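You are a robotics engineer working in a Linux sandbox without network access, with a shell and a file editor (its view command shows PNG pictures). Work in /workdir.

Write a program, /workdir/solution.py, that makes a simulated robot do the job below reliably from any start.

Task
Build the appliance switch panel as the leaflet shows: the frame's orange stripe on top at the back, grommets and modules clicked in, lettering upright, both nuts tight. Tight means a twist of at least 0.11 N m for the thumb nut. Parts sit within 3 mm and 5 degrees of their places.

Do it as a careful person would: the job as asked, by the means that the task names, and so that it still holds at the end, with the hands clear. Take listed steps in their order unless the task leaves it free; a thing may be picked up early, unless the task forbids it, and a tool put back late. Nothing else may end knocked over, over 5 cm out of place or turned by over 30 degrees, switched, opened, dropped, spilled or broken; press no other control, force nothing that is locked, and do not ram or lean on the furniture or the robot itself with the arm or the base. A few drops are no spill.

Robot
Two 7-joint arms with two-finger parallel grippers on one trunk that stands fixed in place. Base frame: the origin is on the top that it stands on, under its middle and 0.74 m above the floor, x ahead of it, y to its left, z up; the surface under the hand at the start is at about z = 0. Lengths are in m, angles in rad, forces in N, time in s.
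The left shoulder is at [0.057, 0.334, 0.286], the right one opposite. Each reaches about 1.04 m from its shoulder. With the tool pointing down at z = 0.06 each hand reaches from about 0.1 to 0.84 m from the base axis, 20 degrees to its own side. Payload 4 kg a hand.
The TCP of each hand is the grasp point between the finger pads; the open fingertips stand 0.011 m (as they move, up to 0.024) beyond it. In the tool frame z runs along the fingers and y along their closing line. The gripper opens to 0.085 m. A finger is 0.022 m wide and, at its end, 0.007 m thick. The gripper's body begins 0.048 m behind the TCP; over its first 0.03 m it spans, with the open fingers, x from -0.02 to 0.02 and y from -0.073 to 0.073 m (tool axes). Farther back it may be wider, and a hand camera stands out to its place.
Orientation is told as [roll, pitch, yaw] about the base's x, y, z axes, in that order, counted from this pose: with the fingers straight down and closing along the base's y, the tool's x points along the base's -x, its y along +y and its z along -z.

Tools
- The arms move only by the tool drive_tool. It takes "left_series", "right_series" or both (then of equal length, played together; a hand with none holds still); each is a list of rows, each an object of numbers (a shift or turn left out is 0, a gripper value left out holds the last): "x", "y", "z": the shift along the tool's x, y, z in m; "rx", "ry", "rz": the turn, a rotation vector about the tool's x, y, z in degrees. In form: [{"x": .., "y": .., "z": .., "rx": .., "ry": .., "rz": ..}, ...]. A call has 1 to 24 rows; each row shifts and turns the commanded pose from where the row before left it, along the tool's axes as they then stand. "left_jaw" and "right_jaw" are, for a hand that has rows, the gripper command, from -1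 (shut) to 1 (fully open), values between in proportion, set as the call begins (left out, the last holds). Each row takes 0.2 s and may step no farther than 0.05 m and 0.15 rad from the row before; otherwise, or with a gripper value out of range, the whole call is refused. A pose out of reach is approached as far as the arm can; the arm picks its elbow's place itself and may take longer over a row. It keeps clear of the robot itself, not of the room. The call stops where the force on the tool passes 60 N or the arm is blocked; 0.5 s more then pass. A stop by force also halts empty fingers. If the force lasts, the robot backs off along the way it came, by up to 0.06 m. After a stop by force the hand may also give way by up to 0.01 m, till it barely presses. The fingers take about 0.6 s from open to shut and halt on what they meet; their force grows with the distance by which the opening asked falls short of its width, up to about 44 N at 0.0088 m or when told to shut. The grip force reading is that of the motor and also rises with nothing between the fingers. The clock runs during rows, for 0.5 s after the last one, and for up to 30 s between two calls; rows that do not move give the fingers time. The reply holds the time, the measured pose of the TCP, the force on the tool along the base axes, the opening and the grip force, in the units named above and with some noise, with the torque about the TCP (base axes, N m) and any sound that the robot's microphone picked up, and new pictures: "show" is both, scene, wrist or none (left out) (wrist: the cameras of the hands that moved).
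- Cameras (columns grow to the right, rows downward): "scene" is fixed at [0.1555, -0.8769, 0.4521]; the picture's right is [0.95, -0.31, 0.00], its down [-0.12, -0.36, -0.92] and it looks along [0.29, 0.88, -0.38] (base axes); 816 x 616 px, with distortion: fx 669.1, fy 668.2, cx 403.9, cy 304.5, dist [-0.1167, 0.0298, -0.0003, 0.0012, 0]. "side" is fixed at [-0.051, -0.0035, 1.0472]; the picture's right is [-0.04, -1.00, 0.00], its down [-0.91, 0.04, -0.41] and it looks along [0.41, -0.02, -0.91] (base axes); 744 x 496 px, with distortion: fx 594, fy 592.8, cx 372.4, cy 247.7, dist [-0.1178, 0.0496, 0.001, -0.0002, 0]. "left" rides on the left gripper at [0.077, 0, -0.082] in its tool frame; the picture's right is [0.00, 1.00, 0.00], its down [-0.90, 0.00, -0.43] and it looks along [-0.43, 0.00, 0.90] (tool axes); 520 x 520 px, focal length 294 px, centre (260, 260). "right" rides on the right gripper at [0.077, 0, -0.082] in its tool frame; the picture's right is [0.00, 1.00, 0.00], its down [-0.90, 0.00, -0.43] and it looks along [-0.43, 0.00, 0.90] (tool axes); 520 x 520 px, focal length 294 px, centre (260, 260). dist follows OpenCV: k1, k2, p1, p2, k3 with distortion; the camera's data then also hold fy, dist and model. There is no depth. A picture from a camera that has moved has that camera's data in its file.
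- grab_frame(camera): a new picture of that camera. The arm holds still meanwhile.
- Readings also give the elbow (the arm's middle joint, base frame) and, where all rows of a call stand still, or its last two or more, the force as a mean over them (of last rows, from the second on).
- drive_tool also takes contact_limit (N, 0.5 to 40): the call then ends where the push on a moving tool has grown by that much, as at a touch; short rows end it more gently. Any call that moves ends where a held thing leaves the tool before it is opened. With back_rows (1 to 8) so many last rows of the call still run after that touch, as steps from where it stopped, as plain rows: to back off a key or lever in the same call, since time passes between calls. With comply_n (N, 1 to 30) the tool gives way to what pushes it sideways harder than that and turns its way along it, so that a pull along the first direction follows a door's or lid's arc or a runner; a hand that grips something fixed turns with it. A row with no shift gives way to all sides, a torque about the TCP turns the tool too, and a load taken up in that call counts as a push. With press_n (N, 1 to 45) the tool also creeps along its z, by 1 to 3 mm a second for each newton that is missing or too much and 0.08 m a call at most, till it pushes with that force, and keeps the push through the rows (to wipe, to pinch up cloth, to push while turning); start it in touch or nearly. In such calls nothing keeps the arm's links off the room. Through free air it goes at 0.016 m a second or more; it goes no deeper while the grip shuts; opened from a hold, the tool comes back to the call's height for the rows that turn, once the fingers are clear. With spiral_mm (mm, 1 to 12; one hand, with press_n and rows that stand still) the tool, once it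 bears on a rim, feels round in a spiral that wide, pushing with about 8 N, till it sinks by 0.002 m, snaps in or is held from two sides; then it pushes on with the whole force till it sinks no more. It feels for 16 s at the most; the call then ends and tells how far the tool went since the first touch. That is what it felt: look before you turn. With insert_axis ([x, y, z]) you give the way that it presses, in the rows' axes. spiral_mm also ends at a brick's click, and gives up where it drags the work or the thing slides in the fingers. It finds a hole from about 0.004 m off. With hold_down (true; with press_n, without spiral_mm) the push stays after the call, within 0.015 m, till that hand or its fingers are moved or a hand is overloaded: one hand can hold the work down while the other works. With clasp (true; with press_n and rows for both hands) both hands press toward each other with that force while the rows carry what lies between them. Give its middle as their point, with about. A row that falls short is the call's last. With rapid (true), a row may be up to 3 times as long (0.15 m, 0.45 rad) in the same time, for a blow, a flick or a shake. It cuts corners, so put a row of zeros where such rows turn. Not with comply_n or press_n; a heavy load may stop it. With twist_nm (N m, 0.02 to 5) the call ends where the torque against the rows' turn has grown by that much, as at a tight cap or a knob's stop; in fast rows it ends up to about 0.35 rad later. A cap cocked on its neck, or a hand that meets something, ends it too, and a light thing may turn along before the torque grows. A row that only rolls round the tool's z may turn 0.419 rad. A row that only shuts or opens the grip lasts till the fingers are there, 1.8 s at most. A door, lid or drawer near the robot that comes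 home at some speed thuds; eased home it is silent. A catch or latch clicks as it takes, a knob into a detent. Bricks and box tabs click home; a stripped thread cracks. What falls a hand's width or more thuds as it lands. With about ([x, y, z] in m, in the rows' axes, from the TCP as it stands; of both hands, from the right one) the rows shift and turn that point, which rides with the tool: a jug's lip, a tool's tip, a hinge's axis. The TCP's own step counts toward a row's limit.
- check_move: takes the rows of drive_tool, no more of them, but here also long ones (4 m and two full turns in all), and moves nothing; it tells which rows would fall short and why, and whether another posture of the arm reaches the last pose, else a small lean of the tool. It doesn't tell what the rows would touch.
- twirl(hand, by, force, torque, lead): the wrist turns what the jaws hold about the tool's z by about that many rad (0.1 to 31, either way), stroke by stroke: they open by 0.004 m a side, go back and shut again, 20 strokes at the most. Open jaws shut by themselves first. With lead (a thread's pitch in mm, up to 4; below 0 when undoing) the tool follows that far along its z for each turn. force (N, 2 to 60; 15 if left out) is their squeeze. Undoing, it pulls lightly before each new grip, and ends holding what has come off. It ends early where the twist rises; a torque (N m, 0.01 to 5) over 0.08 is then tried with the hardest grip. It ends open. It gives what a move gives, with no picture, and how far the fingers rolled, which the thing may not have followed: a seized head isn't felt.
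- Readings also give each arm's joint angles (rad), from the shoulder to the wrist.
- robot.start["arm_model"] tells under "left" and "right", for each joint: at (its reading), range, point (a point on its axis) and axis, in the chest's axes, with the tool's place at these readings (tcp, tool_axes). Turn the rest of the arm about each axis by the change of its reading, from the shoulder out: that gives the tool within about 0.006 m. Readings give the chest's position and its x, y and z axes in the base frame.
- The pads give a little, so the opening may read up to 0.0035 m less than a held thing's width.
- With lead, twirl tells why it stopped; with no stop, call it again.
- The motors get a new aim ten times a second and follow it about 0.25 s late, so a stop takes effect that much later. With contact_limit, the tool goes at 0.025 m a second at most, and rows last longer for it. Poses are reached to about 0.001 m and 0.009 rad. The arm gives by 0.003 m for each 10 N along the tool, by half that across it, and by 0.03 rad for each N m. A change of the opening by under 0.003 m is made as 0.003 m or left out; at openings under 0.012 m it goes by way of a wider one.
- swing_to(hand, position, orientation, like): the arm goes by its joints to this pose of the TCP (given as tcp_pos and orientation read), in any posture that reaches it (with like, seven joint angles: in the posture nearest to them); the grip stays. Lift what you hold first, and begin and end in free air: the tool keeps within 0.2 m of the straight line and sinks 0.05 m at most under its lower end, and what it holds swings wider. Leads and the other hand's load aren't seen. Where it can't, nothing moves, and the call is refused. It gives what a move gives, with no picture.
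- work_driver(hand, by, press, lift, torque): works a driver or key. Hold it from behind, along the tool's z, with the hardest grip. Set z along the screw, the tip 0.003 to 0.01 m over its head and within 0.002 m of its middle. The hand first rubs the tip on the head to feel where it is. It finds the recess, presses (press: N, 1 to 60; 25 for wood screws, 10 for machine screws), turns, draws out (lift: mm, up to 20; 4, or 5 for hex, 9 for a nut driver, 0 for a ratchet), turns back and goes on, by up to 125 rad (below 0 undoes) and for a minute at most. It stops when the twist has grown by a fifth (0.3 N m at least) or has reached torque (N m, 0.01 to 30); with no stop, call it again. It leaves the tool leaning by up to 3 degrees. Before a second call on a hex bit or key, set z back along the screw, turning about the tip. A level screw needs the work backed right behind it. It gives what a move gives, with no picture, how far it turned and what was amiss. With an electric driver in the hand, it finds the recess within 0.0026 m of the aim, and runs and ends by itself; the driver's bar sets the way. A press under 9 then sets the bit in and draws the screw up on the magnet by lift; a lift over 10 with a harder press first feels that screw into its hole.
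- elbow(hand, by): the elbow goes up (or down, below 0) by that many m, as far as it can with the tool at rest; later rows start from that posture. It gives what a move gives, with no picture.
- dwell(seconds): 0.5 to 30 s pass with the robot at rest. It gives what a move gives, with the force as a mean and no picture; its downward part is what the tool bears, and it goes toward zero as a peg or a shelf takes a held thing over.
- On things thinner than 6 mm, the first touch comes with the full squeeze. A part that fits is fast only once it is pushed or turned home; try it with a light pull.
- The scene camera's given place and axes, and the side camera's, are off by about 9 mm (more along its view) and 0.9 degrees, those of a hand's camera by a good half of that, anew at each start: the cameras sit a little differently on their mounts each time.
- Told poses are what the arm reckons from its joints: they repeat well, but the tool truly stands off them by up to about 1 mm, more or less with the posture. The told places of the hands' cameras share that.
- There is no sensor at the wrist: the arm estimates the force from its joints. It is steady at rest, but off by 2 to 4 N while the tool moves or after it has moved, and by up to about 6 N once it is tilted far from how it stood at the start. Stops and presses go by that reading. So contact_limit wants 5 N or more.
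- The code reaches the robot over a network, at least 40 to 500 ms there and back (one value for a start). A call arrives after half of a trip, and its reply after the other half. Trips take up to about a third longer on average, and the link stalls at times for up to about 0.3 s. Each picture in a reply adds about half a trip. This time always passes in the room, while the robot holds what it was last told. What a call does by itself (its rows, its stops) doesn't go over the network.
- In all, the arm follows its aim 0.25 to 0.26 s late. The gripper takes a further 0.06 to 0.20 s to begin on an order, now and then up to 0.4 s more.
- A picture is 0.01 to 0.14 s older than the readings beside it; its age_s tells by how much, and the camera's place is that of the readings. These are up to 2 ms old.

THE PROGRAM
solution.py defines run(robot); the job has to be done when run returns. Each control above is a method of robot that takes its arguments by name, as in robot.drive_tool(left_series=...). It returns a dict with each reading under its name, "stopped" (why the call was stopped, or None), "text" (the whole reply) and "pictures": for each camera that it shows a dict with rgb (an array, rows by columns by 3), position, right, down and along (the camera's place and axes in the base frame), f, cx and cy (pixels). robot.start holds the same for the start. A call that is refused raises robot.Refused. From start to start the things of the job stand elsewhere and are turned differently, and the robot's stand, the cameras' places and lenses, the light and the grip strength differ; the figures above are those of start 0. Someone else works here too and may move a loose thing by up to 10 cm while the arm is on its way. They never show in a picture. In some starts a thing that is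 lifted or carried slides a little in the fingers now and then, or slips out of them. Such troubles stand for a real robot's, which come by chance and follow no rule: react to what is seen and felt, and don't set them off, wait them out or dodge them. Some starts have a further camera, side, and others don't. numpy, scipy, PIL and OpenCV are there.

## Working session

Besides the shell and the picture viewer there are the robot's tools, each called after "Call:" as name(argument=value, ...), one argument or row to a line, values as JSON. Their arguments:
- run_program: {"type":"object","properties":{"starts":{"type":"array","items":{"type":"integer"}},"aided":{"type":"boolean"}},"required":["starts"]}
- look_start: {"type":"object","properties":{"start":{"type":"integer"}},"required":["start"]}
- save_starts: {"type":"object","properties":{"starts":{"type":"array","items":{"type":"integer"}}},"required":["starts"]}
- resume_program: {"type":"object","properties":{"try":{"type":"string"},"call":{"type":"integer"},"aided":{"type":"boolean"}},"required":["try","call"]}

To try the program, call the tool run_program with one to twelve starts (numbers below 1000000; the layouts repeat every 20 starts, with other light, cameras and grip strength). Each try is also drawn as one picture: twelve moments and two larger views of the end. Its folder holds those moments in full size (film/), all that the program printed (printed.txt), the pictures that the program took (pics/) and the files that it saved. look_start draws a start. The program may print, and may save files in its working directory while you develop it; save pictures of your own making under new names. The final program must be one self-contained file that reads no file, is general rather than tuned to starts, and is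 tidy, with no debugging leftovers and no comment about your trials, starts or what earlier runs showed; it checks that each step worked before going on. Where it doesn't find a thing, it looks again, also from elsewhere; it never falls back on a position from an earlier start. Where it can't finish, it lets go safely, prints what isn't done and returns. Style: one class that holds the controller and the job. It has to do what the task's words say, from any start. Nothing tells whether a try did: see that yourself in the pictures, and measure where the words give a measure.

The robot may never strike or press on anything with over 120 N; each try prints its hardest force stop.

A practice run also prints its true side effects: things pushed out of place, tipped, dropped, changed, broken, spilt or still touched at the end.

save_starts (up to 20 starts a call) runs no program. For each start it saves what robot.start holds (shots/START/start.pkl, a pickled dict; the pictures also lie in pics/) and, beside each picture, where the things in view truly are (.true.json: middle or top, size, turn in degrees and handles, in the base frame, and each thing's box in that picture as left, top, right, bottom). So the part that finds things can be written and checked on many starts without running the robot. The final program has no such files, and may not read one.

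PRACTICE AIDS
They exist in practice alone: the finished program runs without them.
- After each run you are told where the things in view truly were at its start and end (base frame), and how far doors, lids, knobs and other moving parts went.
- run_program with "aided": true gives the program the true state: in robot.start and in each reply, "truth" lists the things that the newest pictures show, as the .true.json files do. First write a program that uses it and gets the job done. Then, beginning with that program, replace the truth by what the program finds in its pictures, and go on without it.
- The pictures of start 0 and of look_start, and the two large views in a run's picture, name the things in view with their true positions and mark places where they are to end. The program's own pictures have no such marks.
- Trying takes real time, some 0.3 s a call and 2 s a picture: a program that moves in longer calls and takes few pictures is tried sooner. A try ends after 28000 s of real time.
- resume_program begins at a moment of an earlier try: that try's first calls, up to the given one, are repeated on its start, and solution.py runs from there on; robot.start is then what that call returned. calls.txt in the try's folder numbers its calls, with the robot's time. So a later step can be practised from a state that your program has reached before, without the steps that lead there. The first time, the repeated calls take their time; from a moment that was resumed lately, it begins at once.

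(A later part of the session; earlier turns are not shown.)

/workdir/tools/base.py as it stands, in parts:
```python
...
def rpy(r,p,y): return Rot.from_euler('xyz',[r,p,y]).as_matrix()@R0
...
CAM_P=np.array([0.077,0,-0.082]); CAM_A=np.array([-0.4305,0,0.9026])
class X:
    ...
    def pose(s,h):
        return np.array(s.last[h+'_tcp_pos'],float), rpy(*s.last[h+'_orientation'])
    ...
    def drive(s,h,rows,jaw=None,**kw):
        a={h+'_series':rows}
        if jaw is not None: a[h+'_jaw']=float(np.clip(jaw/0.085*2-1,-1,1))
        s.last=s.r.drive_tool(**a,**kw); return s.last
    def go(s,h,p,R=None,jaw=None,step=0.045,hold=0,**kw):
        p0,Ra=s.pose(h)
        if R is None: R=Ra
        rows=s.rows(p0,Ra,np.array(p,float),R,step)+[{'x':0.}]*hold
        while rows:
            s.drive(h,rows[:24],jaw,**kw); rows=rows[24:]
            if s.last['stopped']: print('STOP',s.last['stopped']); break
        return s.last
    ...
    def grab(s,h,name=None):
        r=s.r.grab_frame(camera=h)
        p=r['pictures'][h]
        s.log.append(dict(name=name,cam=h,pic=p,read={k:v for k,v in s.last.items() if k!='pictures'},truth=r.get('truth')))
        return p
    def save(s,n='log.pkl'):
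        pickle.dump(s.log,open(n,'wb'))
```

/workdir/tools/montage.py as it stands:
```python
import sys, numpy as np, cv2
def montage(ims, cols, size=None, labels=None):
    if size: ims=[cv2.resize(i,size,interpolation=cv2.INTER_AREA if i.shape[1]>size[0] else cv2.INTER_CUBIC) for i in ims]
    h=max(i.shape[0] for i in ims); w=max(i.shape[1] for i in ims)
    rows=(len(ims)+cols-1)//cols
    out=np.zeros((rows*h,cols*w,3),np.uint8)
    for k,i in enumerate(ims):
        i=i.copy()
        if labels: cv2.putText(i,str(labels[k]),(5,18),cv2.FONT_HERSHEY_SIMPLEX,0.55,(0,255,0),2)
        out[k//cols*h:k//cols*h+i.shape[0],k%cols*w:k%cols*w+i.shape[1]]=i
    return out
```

View /workdir/view/a.png

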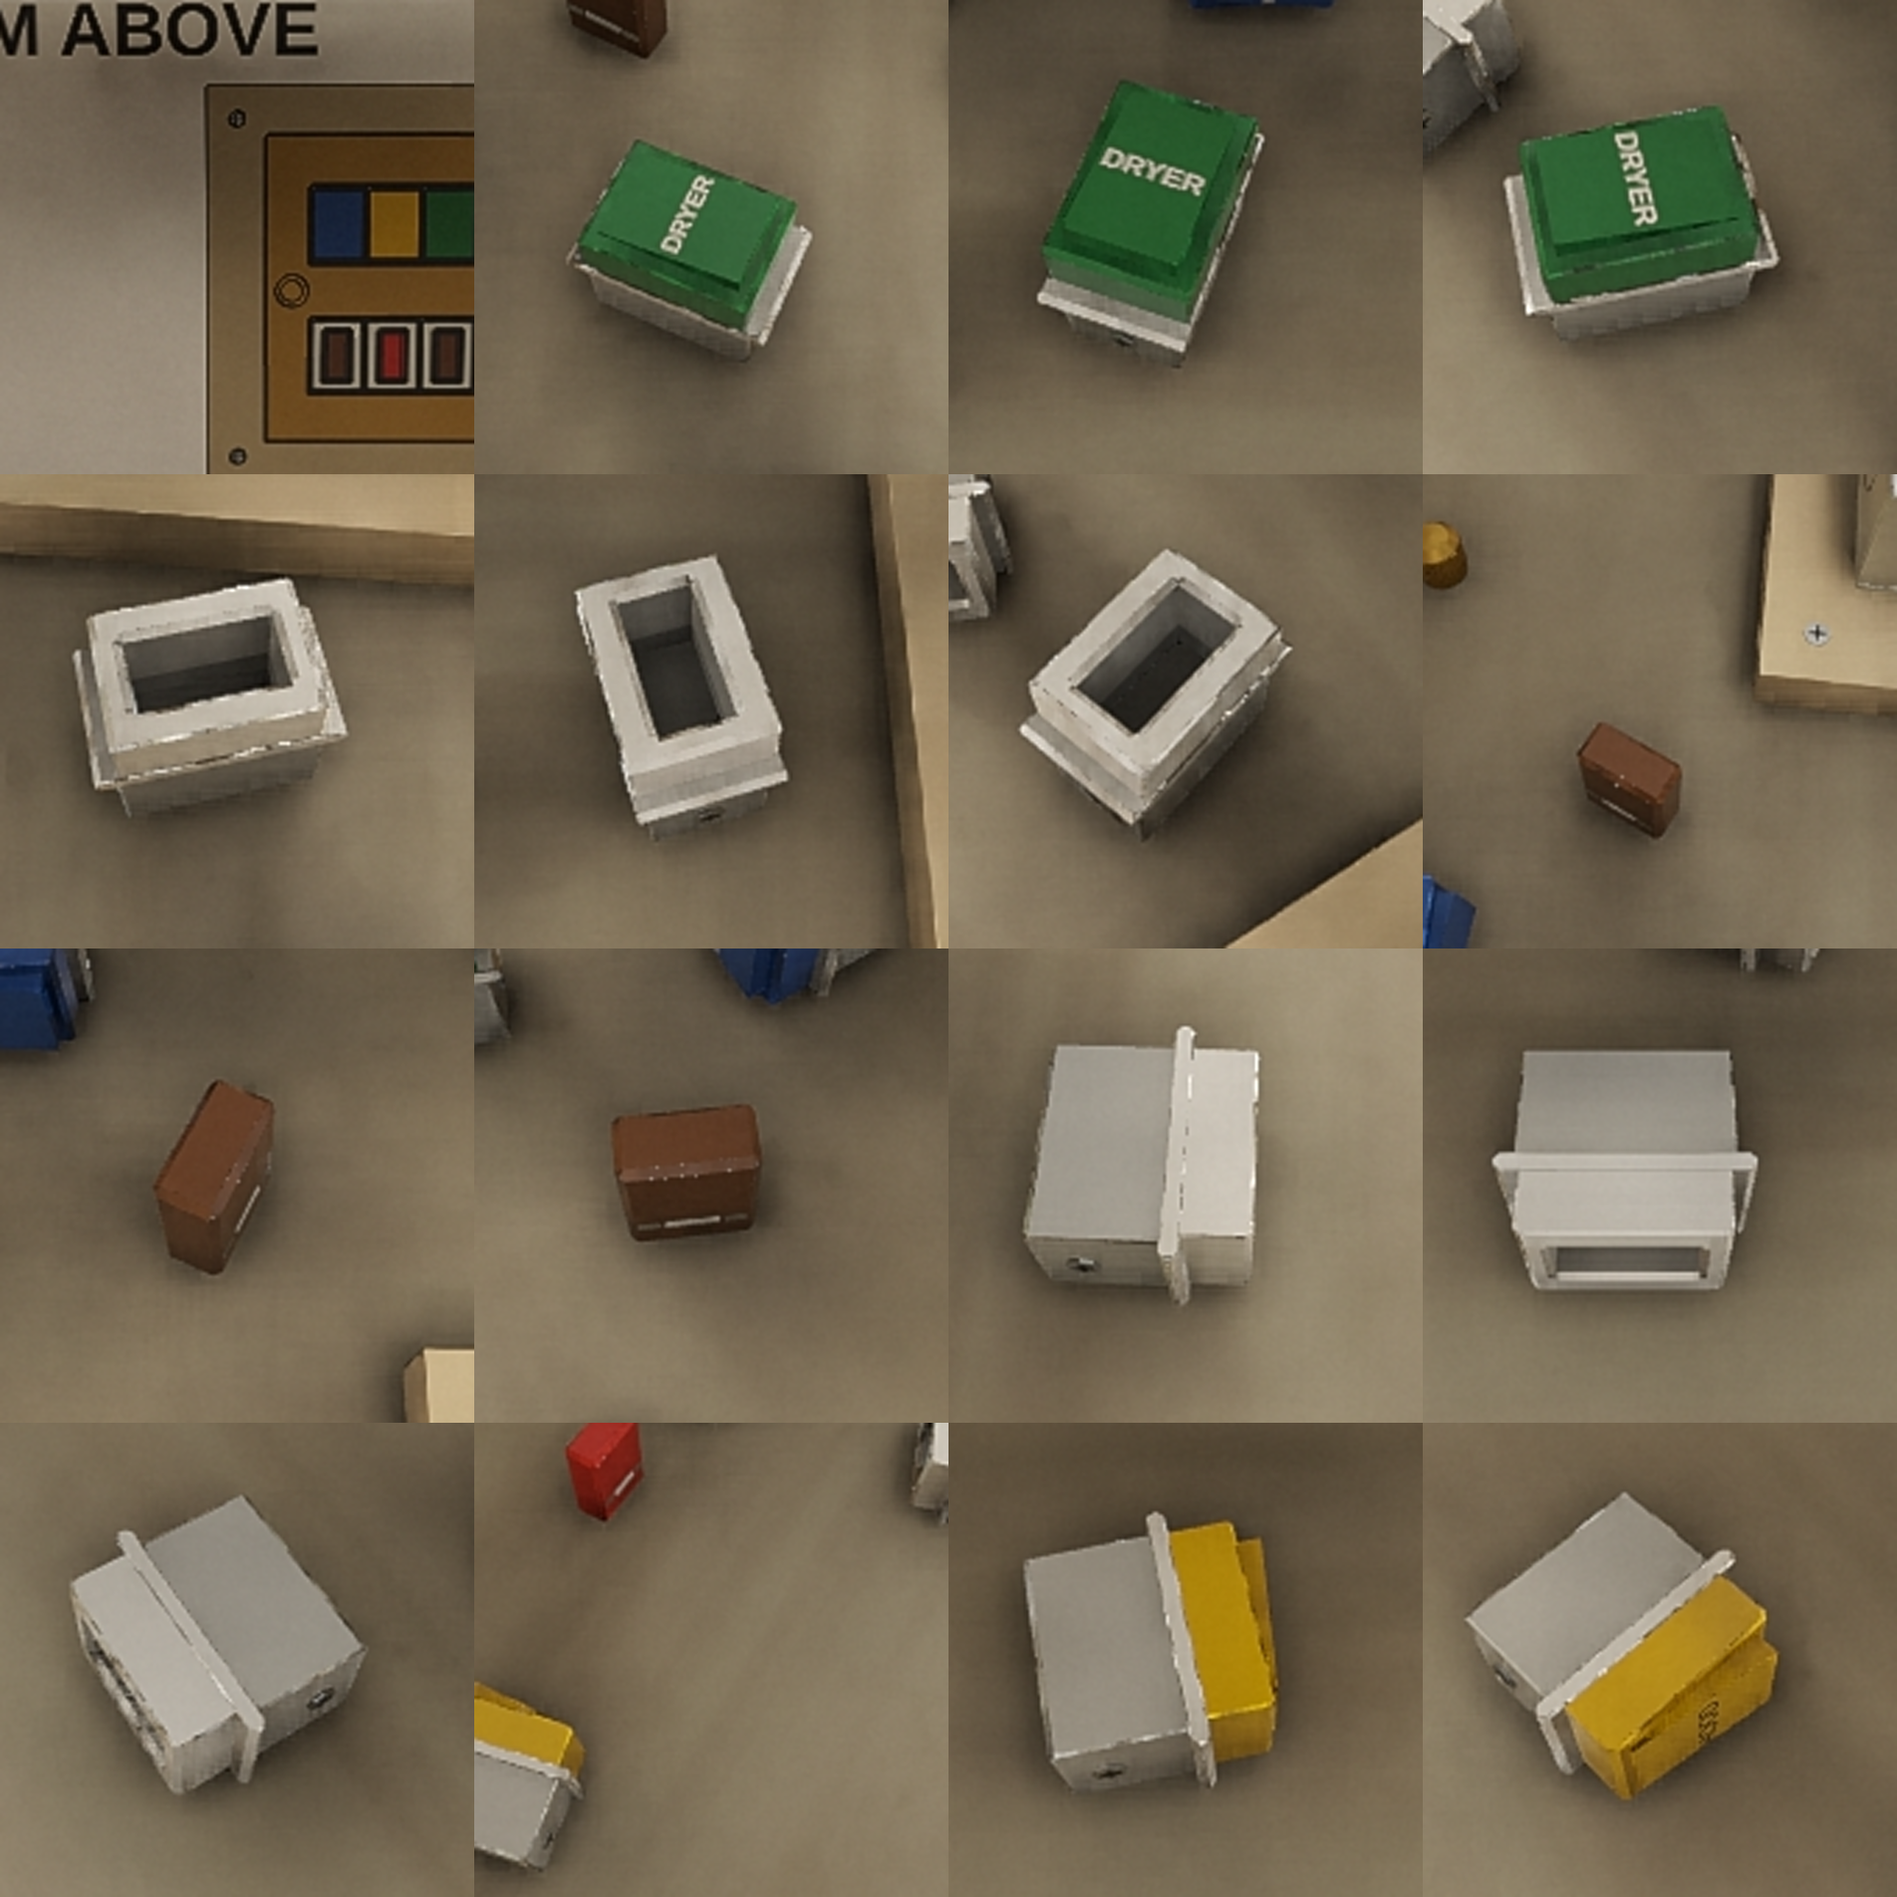

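```bash
cd /workdir; python3 - <<'E'
import sys; sys.path.insert(0,'tools')
from base import *
np.set_printoptions(precision=2,suppress=True,linewidth=150)
for f in ('runs/002_start0/log.pkl','runs/003_start20/log.pkl'):
  L=pickle.load(open(f,'rb'))
  for l in L[:10]:
    h=l['cam'];p=l['pic'];R=rpy(*l['read'][h+'_orientation']);t=np.array(l['read'][h+'_tcp_pos'])
    Rc=np.stack([p['right'],p['down'],p['along']],1)
    print(h,R.T@(p['position']-t)*1000,Rot.from_matrix(R.T@Rc).as_euler('xyz',degrees=True),p['age_s'])
print()
for s in range(20):
    d=pickle.load(open(f'shots/{s}/start.pkl','rb'))
    o=[]
    for h in ('left','right'):
        p=d['pictures'][h];R=np.array(d['arm_model'][h]['tool_axes']).T; R=rpy(*d[h+'_orientation']);t=np.array(d[h+'_tcp_pos'])
        Rc=np.stack([p['right'],p['down'],p['along']],1)
        g=cv2.cvtColor(p['rgb'],cv2.COLOR_RGB2GRAY).astype('f4')
        sh=np.percentile(np.abs(cv2.Laplacian(cv2.GaussianBlur(g,(0,0),0.7),-1)),99)/np.median(g)
        o+=[R.T@(p['position']-t)*1000,Rot.from_matrix(R.T@Rc).as_euler('xyz',degrees=True),'%.2f'%sh]
    print(s,*o)
E
```

```text
right [ 78.06   0.07 -81.83] [-25.53   0.06  90.03] 0.116
right [ 77.89   0.18 -81.99] [-25.42   0.1   90.02] 0.119
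right [ 77.46  -0.22 -82.23] [-25.38   0.05  90.01] 0.13
right [ 77.48   0.01 -81.86] [-25.38   0.09  90.04] 0.13
right [ 78.07   0.16 -81.82] [-25.47   0.02  89.98] 0.11
right [ 78.19  -0.17 -81.79] [-25.49  -0.02  90.03] 0.12
right [ 77.98  -0.13 -82.04] [-25.42   0.11  90.02] 0.111
right [ 77.53   0.08 -82.02] [-25.44   0.04  90.  ] 0.111
right [ 77.77   0.23 -81.93] [-25.48   0.07  90.08] 0.125
right [ 78.07   0.56 -81.69] [-25.47   0.06  89.97] 0.125
right [ 76.05   0.8  -81.12] [-25.45  -0.07  89.94] 0.044
left [ 76.48   0.32 -81.55] [-25.53  -0.06  90.02] 0.05
left [ 76.6  -0.3 -81.6] [-25.46  -0.07  90.04] 0.034
left [ 77.04  -0.66 -81.47] [-25.41  -0.06  90.03] 0.053
left [ 76.8    0.06 -81.5 ] [-25.55   0.04  90.01] 0.031
left [ 76.44  -0.12 -81.67] [-25.46  -0.07  90.08] 0.038
left [ 77.07  -0.46 -81.56] [-25.39  -0.08  90.07] 0.042
left [ 76.31   0.33 -81.43] [-25.63   0.03  90.02] 0.051
left [ 76.61  -0.32 -81.62] [-25.48  -0.08  90.02] 0.036
left [ 77.15  -0.39 -81.41] [-25.48  -0.07  89.97] 0.046

0 [ 76.74   0.46 -81.35] [-25.4   -0.04  89.95] 0.19 [ 78.    0.2 -81.5] [-25.47   0.08  90.  ] 0.56
1 [ 76.74   0.54 -81.45] [-25.48  -0.01  90.08] 0.37 [ 78.16   0.29 -81.64] [-25.51  -0.1   90.11] 0.40
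2 [ 77.1   0.  -81.6] [-25.37   0.01  90.13] 0.21 [ 77.9  -0.2 -81.3] [-25.36  -0.02  90.07] 0.48
3 [ 76.3   0.1 -81.2] [-25.5   -0.06  89.91] 0.34 [ 76.9    0.85 -81.2 ] [-25.44  -0.01  89.97] 0.45
4 [ 76.5    0.54 -81.9 ] [-25.48   0.04  89.95] 0.19 [ 78.07   0.59 -81.44] [-25.5    0.01  89.94] 0.22
5 [ 76.8    0.35 -81.5 ] [-25.5    0.08  89.89] 0.50 [ 77.64   0.66 -81.46] [-25.55   0.14  89.94] 0.15
6 [ 77.36   0.42 -81.85] [-25.59  -0.08  89.9 ] 0.42 [ 77.3   -0.55 -81.2 ] [-25.56  -0.04  89.84] 0.27
7 [ 76.5    0.45 -81.7 ] [-25.41  -0.05  90.07] 0.50 [ 77.    0.6 -81.7] [-25.41  -0.06  89.98] 0.36
8 [ 76.6   -0.05 -81.4 ] [-25.58  -0.06  89.98] 0.27 [ 77.     0.95 -80.8 ] [-25.57  -0.03  90.01] 0.35
9 [ 77.2  -0.1 -81.4] [-25.59  -0.03  89.92] 0.32 [ 75.6   -0.26 -81.6 ] [-25.57   0.01  89.84] 0.28
10 [ 76.93   0.71 -81.65] [-25.41  -0.04  89.97] 0.21 [ 78.14  -0.1  -81.26] [-25.42   0.01  89.93] 0.33
11 [ 76.54  -0.45 -81.75] [-25.46   0.08  90.03] 0.32 [ 76.     0.81 -81.3 ] [-25.54   0.06  90.14] 0.48
12 [ 77.14   0.39 -81.36] [-25.44   0.05  89.99] 0.30 [ 78.    -0.74 -81.3 ] [-25.5    0.05  89.99] 0.32
13 [ 76.96  -0.2  -81.55] [-25.49  -0.02  90.04] 0.29 [ 76.1   0.6 -81.4] [-25.46  -0.05  90.05] 0.46
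14 [ 77.24  -0.01 -81.65] [-25.31   0.03  89.94] 0.40 [ 77.7  -1.1 -81.5] [-25.4    0.06  89.91] 0.29
15 [ 76.2    0.48 -81.5 ] [-25.52   0.11  89.98] 0.31 [ 77.5   0.5 -81.3] [-25.53   0.08  89.98] 0.31
16 [ 76.48  -0.47 -81.51] [-25.39   0.05  89.9 ] 0.35 [ 76.3   1.3 -81.2] [-25.44  -0.04  89.85] 0.25
17 [ 76.9   -0.75 -81.5 ] [-25.54   0.04  90.05] 0.22 [ 75.34  -0.34 -81.65] [-25.46  -0.03  90.02] 0.23
18 [ 77.54   0.19 -81.66] [-25.41  -0.06  90.  ] 0.38 [ 77.04  -1.1  -81.55] [-25.36   0.02  89.96] 0.32
19 [ 76.64   0.65 -81.55] [-25.29  -0.02  90.05] 0.35 [ 77.8   0.8 -81.5] [-25.35  -0.01  89.96] 0.16
```

```bash
cd /workdir; cat > solution.py <<'E'
import sys; sys.path.insert(0,'/workdir/tools')
from base import *
def run(robot):
    x=X(robot)
    x.go('left',[0.25,0.5,0.35])
    def lk(t,yaw,pitch,d,name):
        R=rpy(0,pitch,yaw)
        p,R1=x.pose('right')
        tgt=np.array(t)-R@CAM_A*d-R@CAM_P
        if np.linalg.norm(tgt-p)>0.1:
            x.go('right',[p[0],p[1],max(p[2],0.16)])
            x.go('right',[tgt[0],tgt[1],max(tgt[2],0.16)],R)
        x.go('right',tgt,R,hold=2)
        x.grab('right',name)
    B=[0.35,-0.025,0.04]
    for yaw in (0.8,0,-0.8,-1.57,-2.4,-3.14):
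        for pitch,d in ((0.44,0.22),(-0.1,0.22),(-0.5,0.22)):
            if yaw<-2 and pitch<-0.2: continue
            lk(B,yaw,pitch,d,'box')
    for w in (0.085,0.06,0.04,0.02,0.0):
        x.drive('right',[{'x':0.}]*5,jaw=w); x.grab('right','finger'); print(x.last['right_gripper_width'],x.last['right_tcp_pos'],x.last['right_grip_force'])
    x.drive('right',[{'x':0.}]*5,jaw=0.085)
    x.go('right',[0.35,-0.1,0.2],rpy(0,0,-1.57))
    for yaw,pitch in ((0,0.44),(0,-0.3),(0.8,-0.5),(-1.57,0.2),(-1.57,-0.6)):
        lk([0.297,-0.343,0.02],yaw,pitch,0.2,'frame')
    for yaw,pitch in ((0,0.44),(0,-0.3),(0.8,-0.5),(-1.57,0.2),(0,-0.7)):
        lk([0.5,-0.295,0.02],yaw,pitch,0.2,'cover')
    for yaw,pitch,d in ((0,0.44,0.14),(0,-0.2,0.14),(-0.4,-0.75,0.16)):
        lk([0.349,-0.17,0.009],yaw,pitch,d,'grommet')
    for yaw,pitch,d in ((0,0.44,0.15),(0.8,-0.2,0.15),(1.2,-0.65,0.17)):
        lk([0.51,-0.045,0.009],yaw,pitch,d,'nut')
    for t in ([0.464,0.165,0.02],[0.378,0.101,0.02],[0.28,0.193,0.012],[0.49,0.094,0.02],[0.545,0.144,0.012]):
        for yaw,pitch,d in ((0,0.44,0.16),(0,-0.5,0.18),(1.3,-0.5,0.2),(0.6,0.,0.15)):
            lk(t,yaw,pitch,d,'part')
    x.save()
E
```

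```text
(no output)
```

Call:
run_program(
  starts=[0],
  aided=true,
)

```text
start 0: the program ran to its end; ended at 176 s after 133 calls; force stops 0; side effects: none; picture: runs/004_start0/film.png
truly, at the start (base frame, m): grid frame middle [0.297, -0.343, 0.018], turned -78.0 degrees; brown fuse carrier middle [0.148, 0.066, 0.016], turned 52.0 degrees; red fuse carrier middle [0.299, 0.072, 0.016], turned 131.0 degrees; brown fuse carrier middle [0.49, 0.094, 0.016], turned 65.0 degrees; red fuse carrier middle [0.548, 0.296, 0.016], turned -3.0 degrees; brass cover plate middle [0.5, -0.295, 0.017], turned -90.0 degrees; cable grommet middle [0.349, -0.17, 0.009], turned -145.0 degrees; cable grommet middle [0.328, -0.229, 0.009], turned 110.0 degrees; blue rocker module middle [0.545, 0.144, 0.012], turned 5.0 degrees; fuse module middle [0.378, 0.101, 0.018], turned -72.0 degrees; yellow rocker module middle [0.519, 0.397, 0.012], turned 102.0 degrees; fuse module middle [0.354, 0.167, 0.012], turned 67.0 degrees; green rocker module middle [0.464, 0.165, 0.02], turned -109.0 degrees; fuse module middle [0.28, 0.193, 0.012], turned 1.0 degrees; black rocker module middle [0.546, 0.231, 0.012], turned 165.0 degrees; fuse module middle [0.446, 0.231, 0.012], turned -164.0 degrees
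truly, at the end (base frame, m): grid frame middle [0.297, -0.343, 0.018], turned -78.0 degrees; brown fuse carrier middle [0.148, 0.066, 0.016], turned 52.0 degrees; red fuse carrier middle [0.299, 0.072, 0.016], turned 131.0 degrees; brown fuse carrier middle [0.49, 0.094, 0.016], turned 65.0 degrees; red fuse carrier middle [0.548, 0.296, 0.016], turned -3.0 degrees; brass cover plate middle [0.5, -0.295, 0.017], turned -90.0 degrees; cable grommet middle [0.349, -0.17, 0.009], turned -145.0 degrees; cable grommet middle [0.328, -0.229, 0.009], turned 110.0 degrees; blue rocker module middle [0.545, 0.144, 0.012], turned 5.0 degrees; fuse module middle [0.378, 0.101, 0.018], turned -72.0 degrees; yellow rocker module middle [0.519, 0.397, 0.012], turned 102.0 degrees; fuse module middle [0.354, 0.167, 0.012], turned 67.0 degrees; green rocker module middle [0.464, 0.165, 0.02], turned -109.0 degrees; fuse module middle [0.28, 0.193, 0.012], turned 1.0 degrees; black rocker module middle [0.546, 0.231, 0.012], turned 165.0 degrees; fuse module middle [0.446, 0.231, 0.012], turned -164.0 degrees
0.0852 [0.3786, -0.0252, 0.1535] 0.1
0.0604 [0.3786, -0.0252, 0.1534] 0.0
0.0404 [0.3786, -0.0252, 0.1534] 0.0
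0.0204 [0.3786, -0.0252, 0.1534] 0.0
0.0 [0.3786, -0.0252, 0.1533] 32.2
```

```bash
cd /workdir; ls runs; python3 - <<'E'
import sys,glob; sys.path.insert(0,'tools')
from montage import *
import pickle
L=pickle.load(open(sorted(glob.glob('runs/*/log.pkl'))[-1],'rb'))
ims=[cv2.cvtColor(cv2.rotate(l['pic']['rgb'],cv2.ROTATE_180),cv2.COLOR_RGB2BGR) for l in L]
cv2.imwrite('view/a.png',montage(ims,9,(220,220),list(range(len(ims)))))
E
```

```text
002_start0
003_start20
004_start0
```

View /workdir/view/a.png

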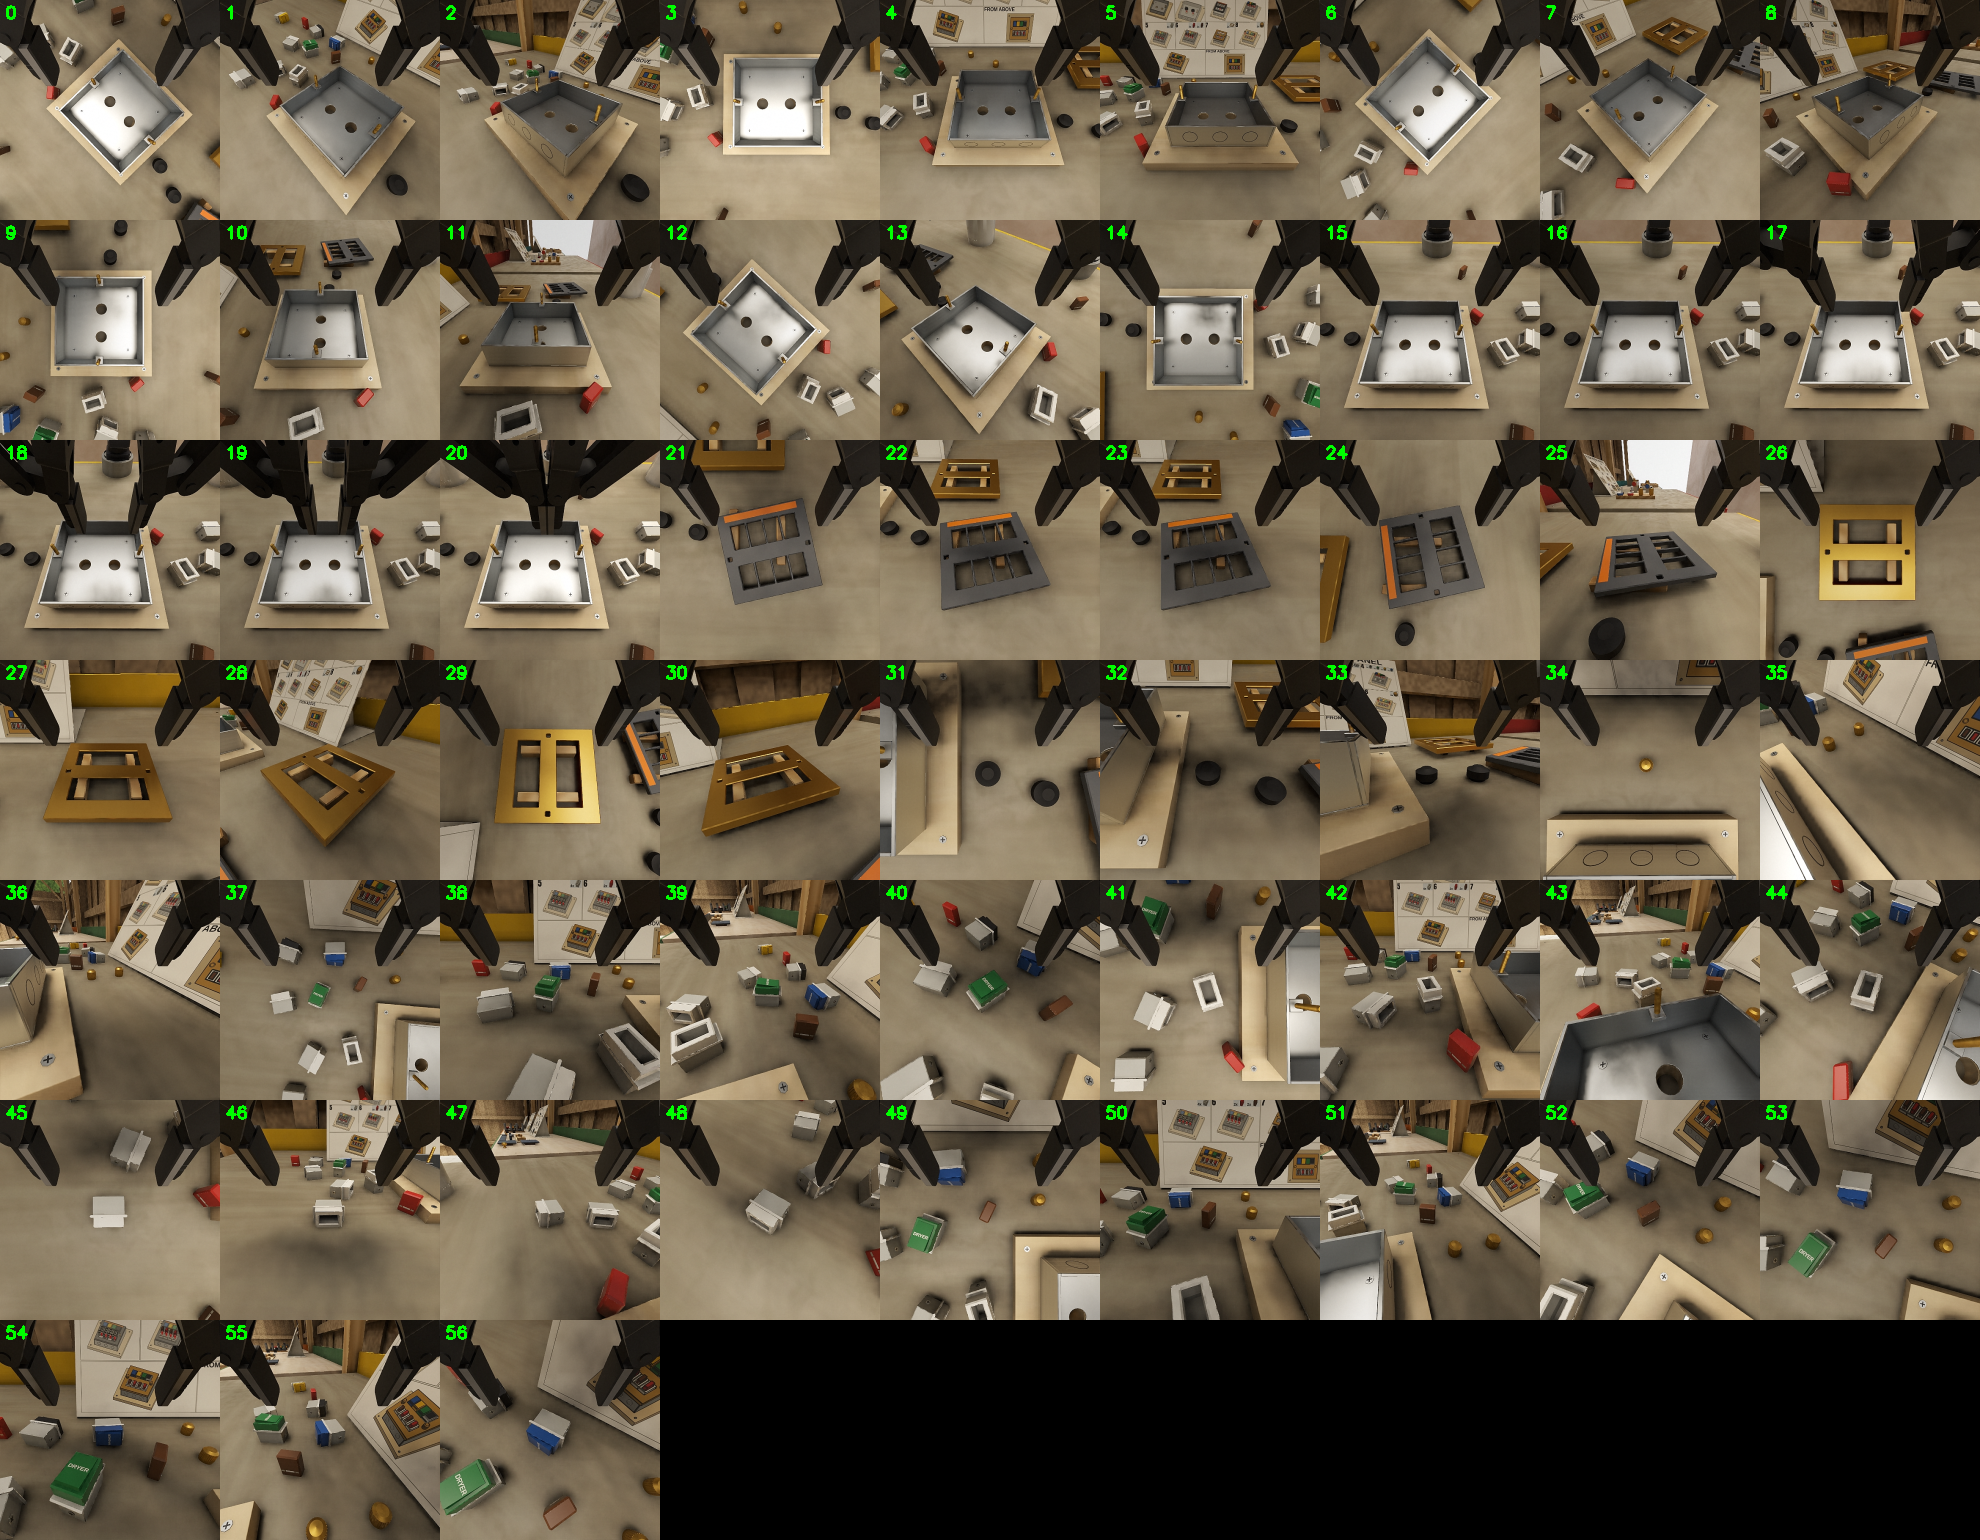

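```bash
cd /workdir; cat > tools/ba.py <<'E'
# feature bundle adjustment: hand camera mount from natural features
import sys; sys.path.insert(0,'/workdir/tools')
from base import *
from scipy.optimize import least_squares
np.set_printoptions(precision=3,suppress=True,linewidth=150)
L=pickle.load(open(sys.argv[1],'rb'))
sift=cv2.SIFT_create(contrastThreshold=0.02)
F=[]
mask=np.full((520,520),255,np.uint8); mask[310:,:165]=0; mask[310:,355:]=0
L=[l for l in L if l['name']!='finger']
for l in L:
    g=cv2.cvtColor(l['pic']['rgb'],cv2.COLOR_RGB2GRAY)
    k,d=sift.detectAndCompute(g,mask); F.append((np.array([q.pt for q in k])-0.25,d))
def camT(l,mode):
    p=l['pic'];T=np.eye(4);T[:3,:3]=np.stack([p['right'],p['down'],p['along']],1);T[:3,3]=p['position']
    if mode=='tcp':
        M=Rot.from_euler('xyz',[-25.46,0,90],degrees=True).as_matrix()
        T[:3,3]=np.array(l['read'][l['cam']+'_tcp_pos'])+T[:3,:3]@M.T@np.array([0.077,0,-0.0815])
    return T
bf=cv2.BFMatcher()
pairs=[]
for i in range(len(L)):
    for j in range(i):
        m=[a for a,b in bf.knnMatch(F[i][1],F[j][1],k=2) if a.distance<0.7*b.distance]
        for a in m: pairs.append((i,j,*F[i][0][a.queryIdx],*F[j][0][a.trainIdx]))
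P=np.array(pairs); print(len(P))
for mode in ('cam','tcp'):
    Ts=np.array([camT(l,mode) for l in L])
    def res(x,P):
        D=np.eye(4);D[:3,:3]=Rot.from_rotvec(x[:3]).as_matrix();D[:3,3]=x[3:6]
        T=Ts@D;f=293.5+x[6]*100;c=259.5
        A=T[P[:,0].astype(int)];B=T[P[:,1].astype(int)]
        a=np.einsum('nij,nj->ni',A[:,:3,:3],np.c_[(P[:,2:4]-c)/f,np.ones(len(P))]);b=np.einsum('nij,nj->ni',B[:,:3,:3],np.c_[(P[:,4:6]-c)/f,np.ones(len(P))])
        t=B[:,:3,3]-A[:,:3,3]
        return (np.cross(a,b)*t).sum(1)/np.sqrt((np.cross(t,a)**2).sum(1)+(np.cross(t,b)**2).sum(1)+1e-12)*f
    x=np.zeros(7);Q=P
    for th in (15,6,3,2):
        Q=P[np.abs(res(x,P))<th]
        x=least_squares(res,x,args=(Q,),loss='cauchy',f_scale=th/4).x
    r=res(x,Q);print(mode,len(Q),np.degrees(x[:3]),x[3:6]*1000,x[6]*100,'med',np.median(np.abs(r)))
    np.save('/tmp/mount_%s.npy'%mode,x)
E
time python3 tools/ba.py runs/004_start0/log.pkl
```

```text
8006
cam 2041 [-0.51  -0.568 -0.111] [-0.256  1.238  9.37 ] -1.821141753143283 med 0.4524546170503825
tcp 2046 [-0.778 -0.633 -0.152] [0.044 0.026 8.119] 1.4787532589852752 med 0.5051714292213998
real	0m3.181s
user	0m4.367s
sys	0m0.354s
```

```bash
cd /workdir; cat > tools/meas.py <<'E'
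# dev tool: joint fit of camera mount, poses and dimensions to picture edges
import sys; sys.path.insert(0,'/workdir/tools')
from base import *
from montage import montage
from scipy.optimize import least_squares
from scipy.ndimage import map_coordinates, gaussian_filter1d
from types import SimpleNamespace as NS
np.set_printoptions(precision=2,suppress=True,linewidth=170)
def loft(lo,hi,col):
    lo=np.array(lo,float)/1000;hi=np.array(hi,float)/1000;n=len(lo);nx=np.roll(np.arange(n),-1)
    N=np.vstack([np.cross(hi[nx]-lo,hi-lo[nx]),np.cross(lo[2]-lo[0],lo[1]-lo[0]),np.cross(hi[1]-hi[0],hi[2]-hi[0])])
    Q=np.vstack([lo,lo[0],hi[0]]);N/=np.linalg.norm(N,axis=1)[:,None]
    c=(lo.mean(0)+hi.mean(0))/2; N*=np.sign(((Q-c)*N).sum(1))[:,None]
    E=np.stack([np.vstack([lo,hi,lo]),np.vstack([lo[nx],hi[nx],hi])],1)
    return NS(N=N,d=(N*Q).sum(1),E=E,col=col)
def rect(x0,x1,y0,y1,z): return [(x0,y0,z),(x1,y0,z),(x1,y1,z),(x0,y1,z)]
def block(x0,x1,y0,y1,z0,z1,col): return loft(rect(x0,x1,y0,y1,z0),rect(x0,x1,y0,y1,z1),col)
def cb(w,l,z0,z1,col,x=0,y=0): return block(x-w/2,x+w/2,y-l/2,y+l/2,z0,z1,col)
def drum(d,z0,z1,col,x=0,y=0,d1=None,n=24):
    a=np.arange(n)*2*np.pi/n;k=0.5*(1+(np.pi/n)**2/6)
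    ring=lambda d,z:np.c_[x+d*k*np.cos(a),y+d*k*np.sin(a),z+0*a]
    return loft(ring(d,z0),ring(d if d1 is None else d1,z1),col)
def cast(S,o,D):
    best=np.full(len(D),np.inf);nb=np.zeros((len(D),3));cb_=np.full(len(D),-1)
    for s in S:
        nd=D@s.N.T; nd[nd==0]=1e-12; t=(s.d-s.N@o)/nd
        tin=np.where(nd<0,t,-np.inf);k=tin.argmax(1);a=tin[np.arange(len(D)),k];b=np.where(nd>0,t,np.inf).min(1)
        h=(a<=b)&(a>0)&(a<best);best[h]=a[h];nb[h]=s.N[k[h]];cb_[h]=s.col
    return best,nb,cb_
def T6(x):
    T=np.eye(4);T[:3,:3]=Rot.from_rotvec(x[:3]).as_matrix();T[:3,3]=x[3:6];return T
def pose(x,y,z,yaw,tilt=0):
    T=np.eye(4);T[:3,:3]=Rot.from_euler('yz',[tilt,yaw],degrees=True).as_matrix();T[:3,3]=np.array([x,y,z])/1000;return T
MNOM=np.eye(4);MNOM[:3,:3]=Rot.from_euler('xyz',[-25.46,0,90],degrees=True).as_matrix();MNOM[:3,3]=[0.077,0,-0.0815]
def camT(l,mode='cam'):
    p=l['pic'];T=np.eye(4);T[:3,:3]=np.stack([p['right'],p['down'],p['along']],1);T[:3,3]=p['position']
    T[:3,:3]=Rot.from_matrix(T[:3,:3]).as_matrix()
    if mode=='tcp': T[:3,3]=np.array(l['read'][l['cam']+'_tcp_pos'])+T[:3,:3]@MNOM[:3,:3].T@MNOM[:3,3]
    return T
F=293.5;C=259.5
def proj(T,P):
    Q=P@T[:3,:3].T+T[:3,3];return Q[:,:2]/Q[:,2:]*F+C
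def samples(S,T,gap=5):
    E=np.vstack([s.E for s in S]);a=proj(T,E[:,0]);b=proj(T,E[:,1]);ln=np.linalg.norm(b-a,axis=1)
    n=np.clip(np.round(ln/gap),1,200).astype(int)*(ln>0.8);idx=np.repeat(np.arange(len(E)),n)
    t=(np.arange(len(idx))-np.repeat(np.cumsum(n)-n,n)+0.5)/n[idx]
    P=E[idx,0]+(E[idx,1]-E[idx,0])*t[:,None];uv=proj(T,P);tg=((b-a)/np.maximum(ln,1e-9)[:,None])[idx];nr=tg[:,::-1]*[1,-1]
    Ti=np.linalg.inv(T);z=(P@T[:3,:3].T+T[:3,3])[:,2]
    h=[cast(S,Ti[:3,3],np.c_[(uv+nr*e-C)/F,np.ones(len(uv))]@Ti[:3,:3].T) for e in (-0.05,0.05)]
    near=np.minimum(h[0][0],h[1][0]);far=np.maximum(h[0][0],h[1][0])
    with np.errstate(invalid='ignore'):
        ok=(np.abs(near-z)<0.0003)&((far-near>0.0015)|((h[0][1]*h[1][1]).sum(1)<0.8)|(h[0][2]!=h[1][2]))
    ok&=(uv>4).all(1)&(uv<515).all(1)
    return idx[ok],t[ok],uv[ok],nr[ok]
def search(img,uv,nr,R):
    s=np.arange(-2*R-2,2*R+2.01,0.5);tg=nr[:,::-1]*[1,-1]
    pts=uv[:,None,None]+nr[:,None,None]*s[None,:,None,None]+tg[:,None,None]*np.array([-1.5,0,1.5])[None,None,:,None]
    pr=cv2.remap(img,pts.reshape(len(uv),-1,2).astype('f4'),None,cv2.INTER_LINEAR).reshape(len(uv),len(s),3,3).mean(2)
    g=np.linalg.norm(gaussian_filter1d(pr,1.2,axis=1,order=1),axis=2)*2
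    pk=np.zeros_like(g);pk[:,1:-1]=g[:,1:-1]*((g[:,1:-1]>=g[:,:-2])&(g[:,1:-1]>g[:,2:]))
    k=np.clip((np.sqrt(pk)*np.exp(-s**2/(2*R*R))).argmax(1),1,len(s)-2);i=np.arange(len(uv))
    a,b,c=g[i,k-1],g[i,k],g[i,k+1];off=s[k]+0.25*(a-c)/np.minimum(a-2*b+c,-1e-6)
    return uv+nr*off[:,None],np.clip(b/12,0,1)
def fingermask(uv):
    u=np.abs(uv[:,0]-260);return (uv[:,1]>300)&(u>105)
def fit(L,model,dims,T0,mount,free,Rs=(6,4,2.5,1.5,1,1),fitmount=False,fitpose=(0,1,2,3,4,5),mode='cam',perview=0,mask=fingermask,intool=False):
    dims=dict(dims);Tc=[camT(l,mode) if not intool else MNOM for l in L];imgs=[l['pic']['rgb'].astype('f4') for l in L];V=np.zeros((len(L),6))
    def mk(d,l): return model(NS(**d),l) if intool else model(NS(**d))
    for R in Rs:
        obs=[]
        for i in range(len(L)):
            T=np.linalg.inv(Tc[i]@T6(V[i])@mount)@T0;idx,t,uv,nr=samples(mk(dims,L[i]),T)
            if mask: k=~mask(uv);idx,t,uv,nr=idx[k],t[k],uv[k],nr[k]
            q,w=search(imgs[i],uv,nr,R);obs.append((idx,t,q,nr,w))
        def un(x):
            d=dict(dims);d.update({k:dims[k]+x[j] for j,k in enumerate(free)});j=len(free)
            p=np.zeros(6);p[list(fitpose)]=x[j:j+len(fitpose)]*np.array([.01]*3+[.001]*3)[list(fitpose)];j+=len(fitpose)
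            M=mount
            if fitmount: M=mount@T6(x[j:j+6]*([.01]*3+[.001]*3));j+=6
            v=V.copy()
            if perview: v[:,3:]+=x[j:].reshape(-1,3)*.001
            return d,T0@T6(p),M,v
        def res(x,split=False):
            d,To,M,v=un(x);o=[]
            if not intool: E=np.vstack([s.E for s in mk(d,None)])
            for i,(idx,t,q,nr,w) in enumerate(obs):
                if intool: E=np.vstack([s.E for s in mk(d,L[i])])
                P=E[idx,0]+(E[idx,1]-E[idx,0])*t[:,None]
                o.append(((proj(np.linalg.inv(Tc[i]@T6(v[i])@M)@To,P)-q)*nr).sum(1)*w)
            if split: return o
            return np.concatenate(o+[x*0.05,v[:,3:].ravel()*1000*perview])
        x=least_squares(res,np.zeros(len(free)+len(fitpose)+6*fitmount+(3*len(L) if perview else 0)),loss='cauchy',f_scale=max(R/3,.3),max_nfev=8).x
        r=res(x,True);dims,T0,mount,V=un(x)
    print('med',np.array([np.median(np.abs(a)) for a in r]))
    print({k:round(float(dims[k]),2) for k in free});print('pose',T0[:3,3]*1000,Rot.from_matrix(T0[:3,:3]).as_euler('xyz',degrees=True))
    if fitmount: print('mount',np.degrees(Rot.from_matrix(mount[:3,:3]).as_rotvec()),mount[:3,3]*1000)
    if perview: print((np.einsum('nij,nj->ni',np.array(Tc)[:,:3,:3],V[:,3:])*1000).T)
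    return dims,T0,mount,V
def overlay(L,model,dims,T0,mount,size=480,mode='cam',V=None,intool=False,pad=8):
    out=[]
    for i,l in enumerate(L):
        T=np.linalg.inv((MNOM if intool else camT(l,mode))@(np.eye(4) if V is None else T6(V[i]))@mount)@T0
        idx,t,uv,nr=samples(model(NS(**dims),l) if intool else model(NS(**dims)),T,2)
        c=(uv.max(0)+uv.min(0))/2;k=size/((uv.max(0)-uv.min(0)).max()+2*pad)
        A=np.array([[-k,0,size/2+k*c[0]],[0,-k,size/2+k*c[1]]])
        im=cv2.warpAffine(l['pic']['rgb'][...,::-1],A,(size,size),flags=cv2.INTER_CUBIC)
        im=(255*(im/255.)**0.7).astype('u1')
        for q in uv@A[:,:2].T+A[:,2]: cv2.circle(im,tuple(int(round(a*8)) for a in q),5,(255,0,255),-1,cv2.LINE_AA,3)
        out.append(im)
    return out
E
cat > tools/m_box.py <<'E'
from meas import *
L=pickle.load(open('/workdir/runs/004_start0/log.pkl','rb'))
def box(d):
    S=[cb(d.bw,d.bl,0,d.bh,0)]
    o=d.ow/2;p=d.ol/2
    S+=[block(-o,o,-p,p,d.bh,d.fz,1),block(-o,-o+d.t,-p,p,d.bh,d.h,1),block(o-d.t,o,-p,p,d.bh,d.h,1),block(-o,o,-p,-p+d.t,d.bh,d.h,1),block(-o,o,p-d.t,p,d.bh,d.h,1)]
    for s in (-1,1):
        S+=[drum(d.hd,d.fz-1,d.fz+.02,2,s*d.hx,d.hy),drum(d.sd,d.lz,d.sz,3,s*d.sx,n=12),block(s*d.lx,s*(o-d.t),-d.lw/2,d.lw/2,d.lz-d.lt,d.lz,1)]
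    return S
D=dict(bw=204,bl=194,bh=20,ow=140,ol=140,fz=22,t=2,h=64,hd=20,hx=25,hy=0,sd=6,sx=62,lz=62,sz=90,lx=55,lw=12,lt=3)
if __name__=='__main__':
    M=T6(np.load('/tmp/mount_cam.npy')[:6]*[1,1,1,1,1,.7])
    T=pose(355,-34,0,-90)
    cv2.imwrite('/workdir/view/a.png',montage(overlay([L[i] for i in (3,5,11,14,2,9)],box,D,T,M,600,pad=20),3))
E
cd tools; python3 m_box.py
```

```text
(no output)
```

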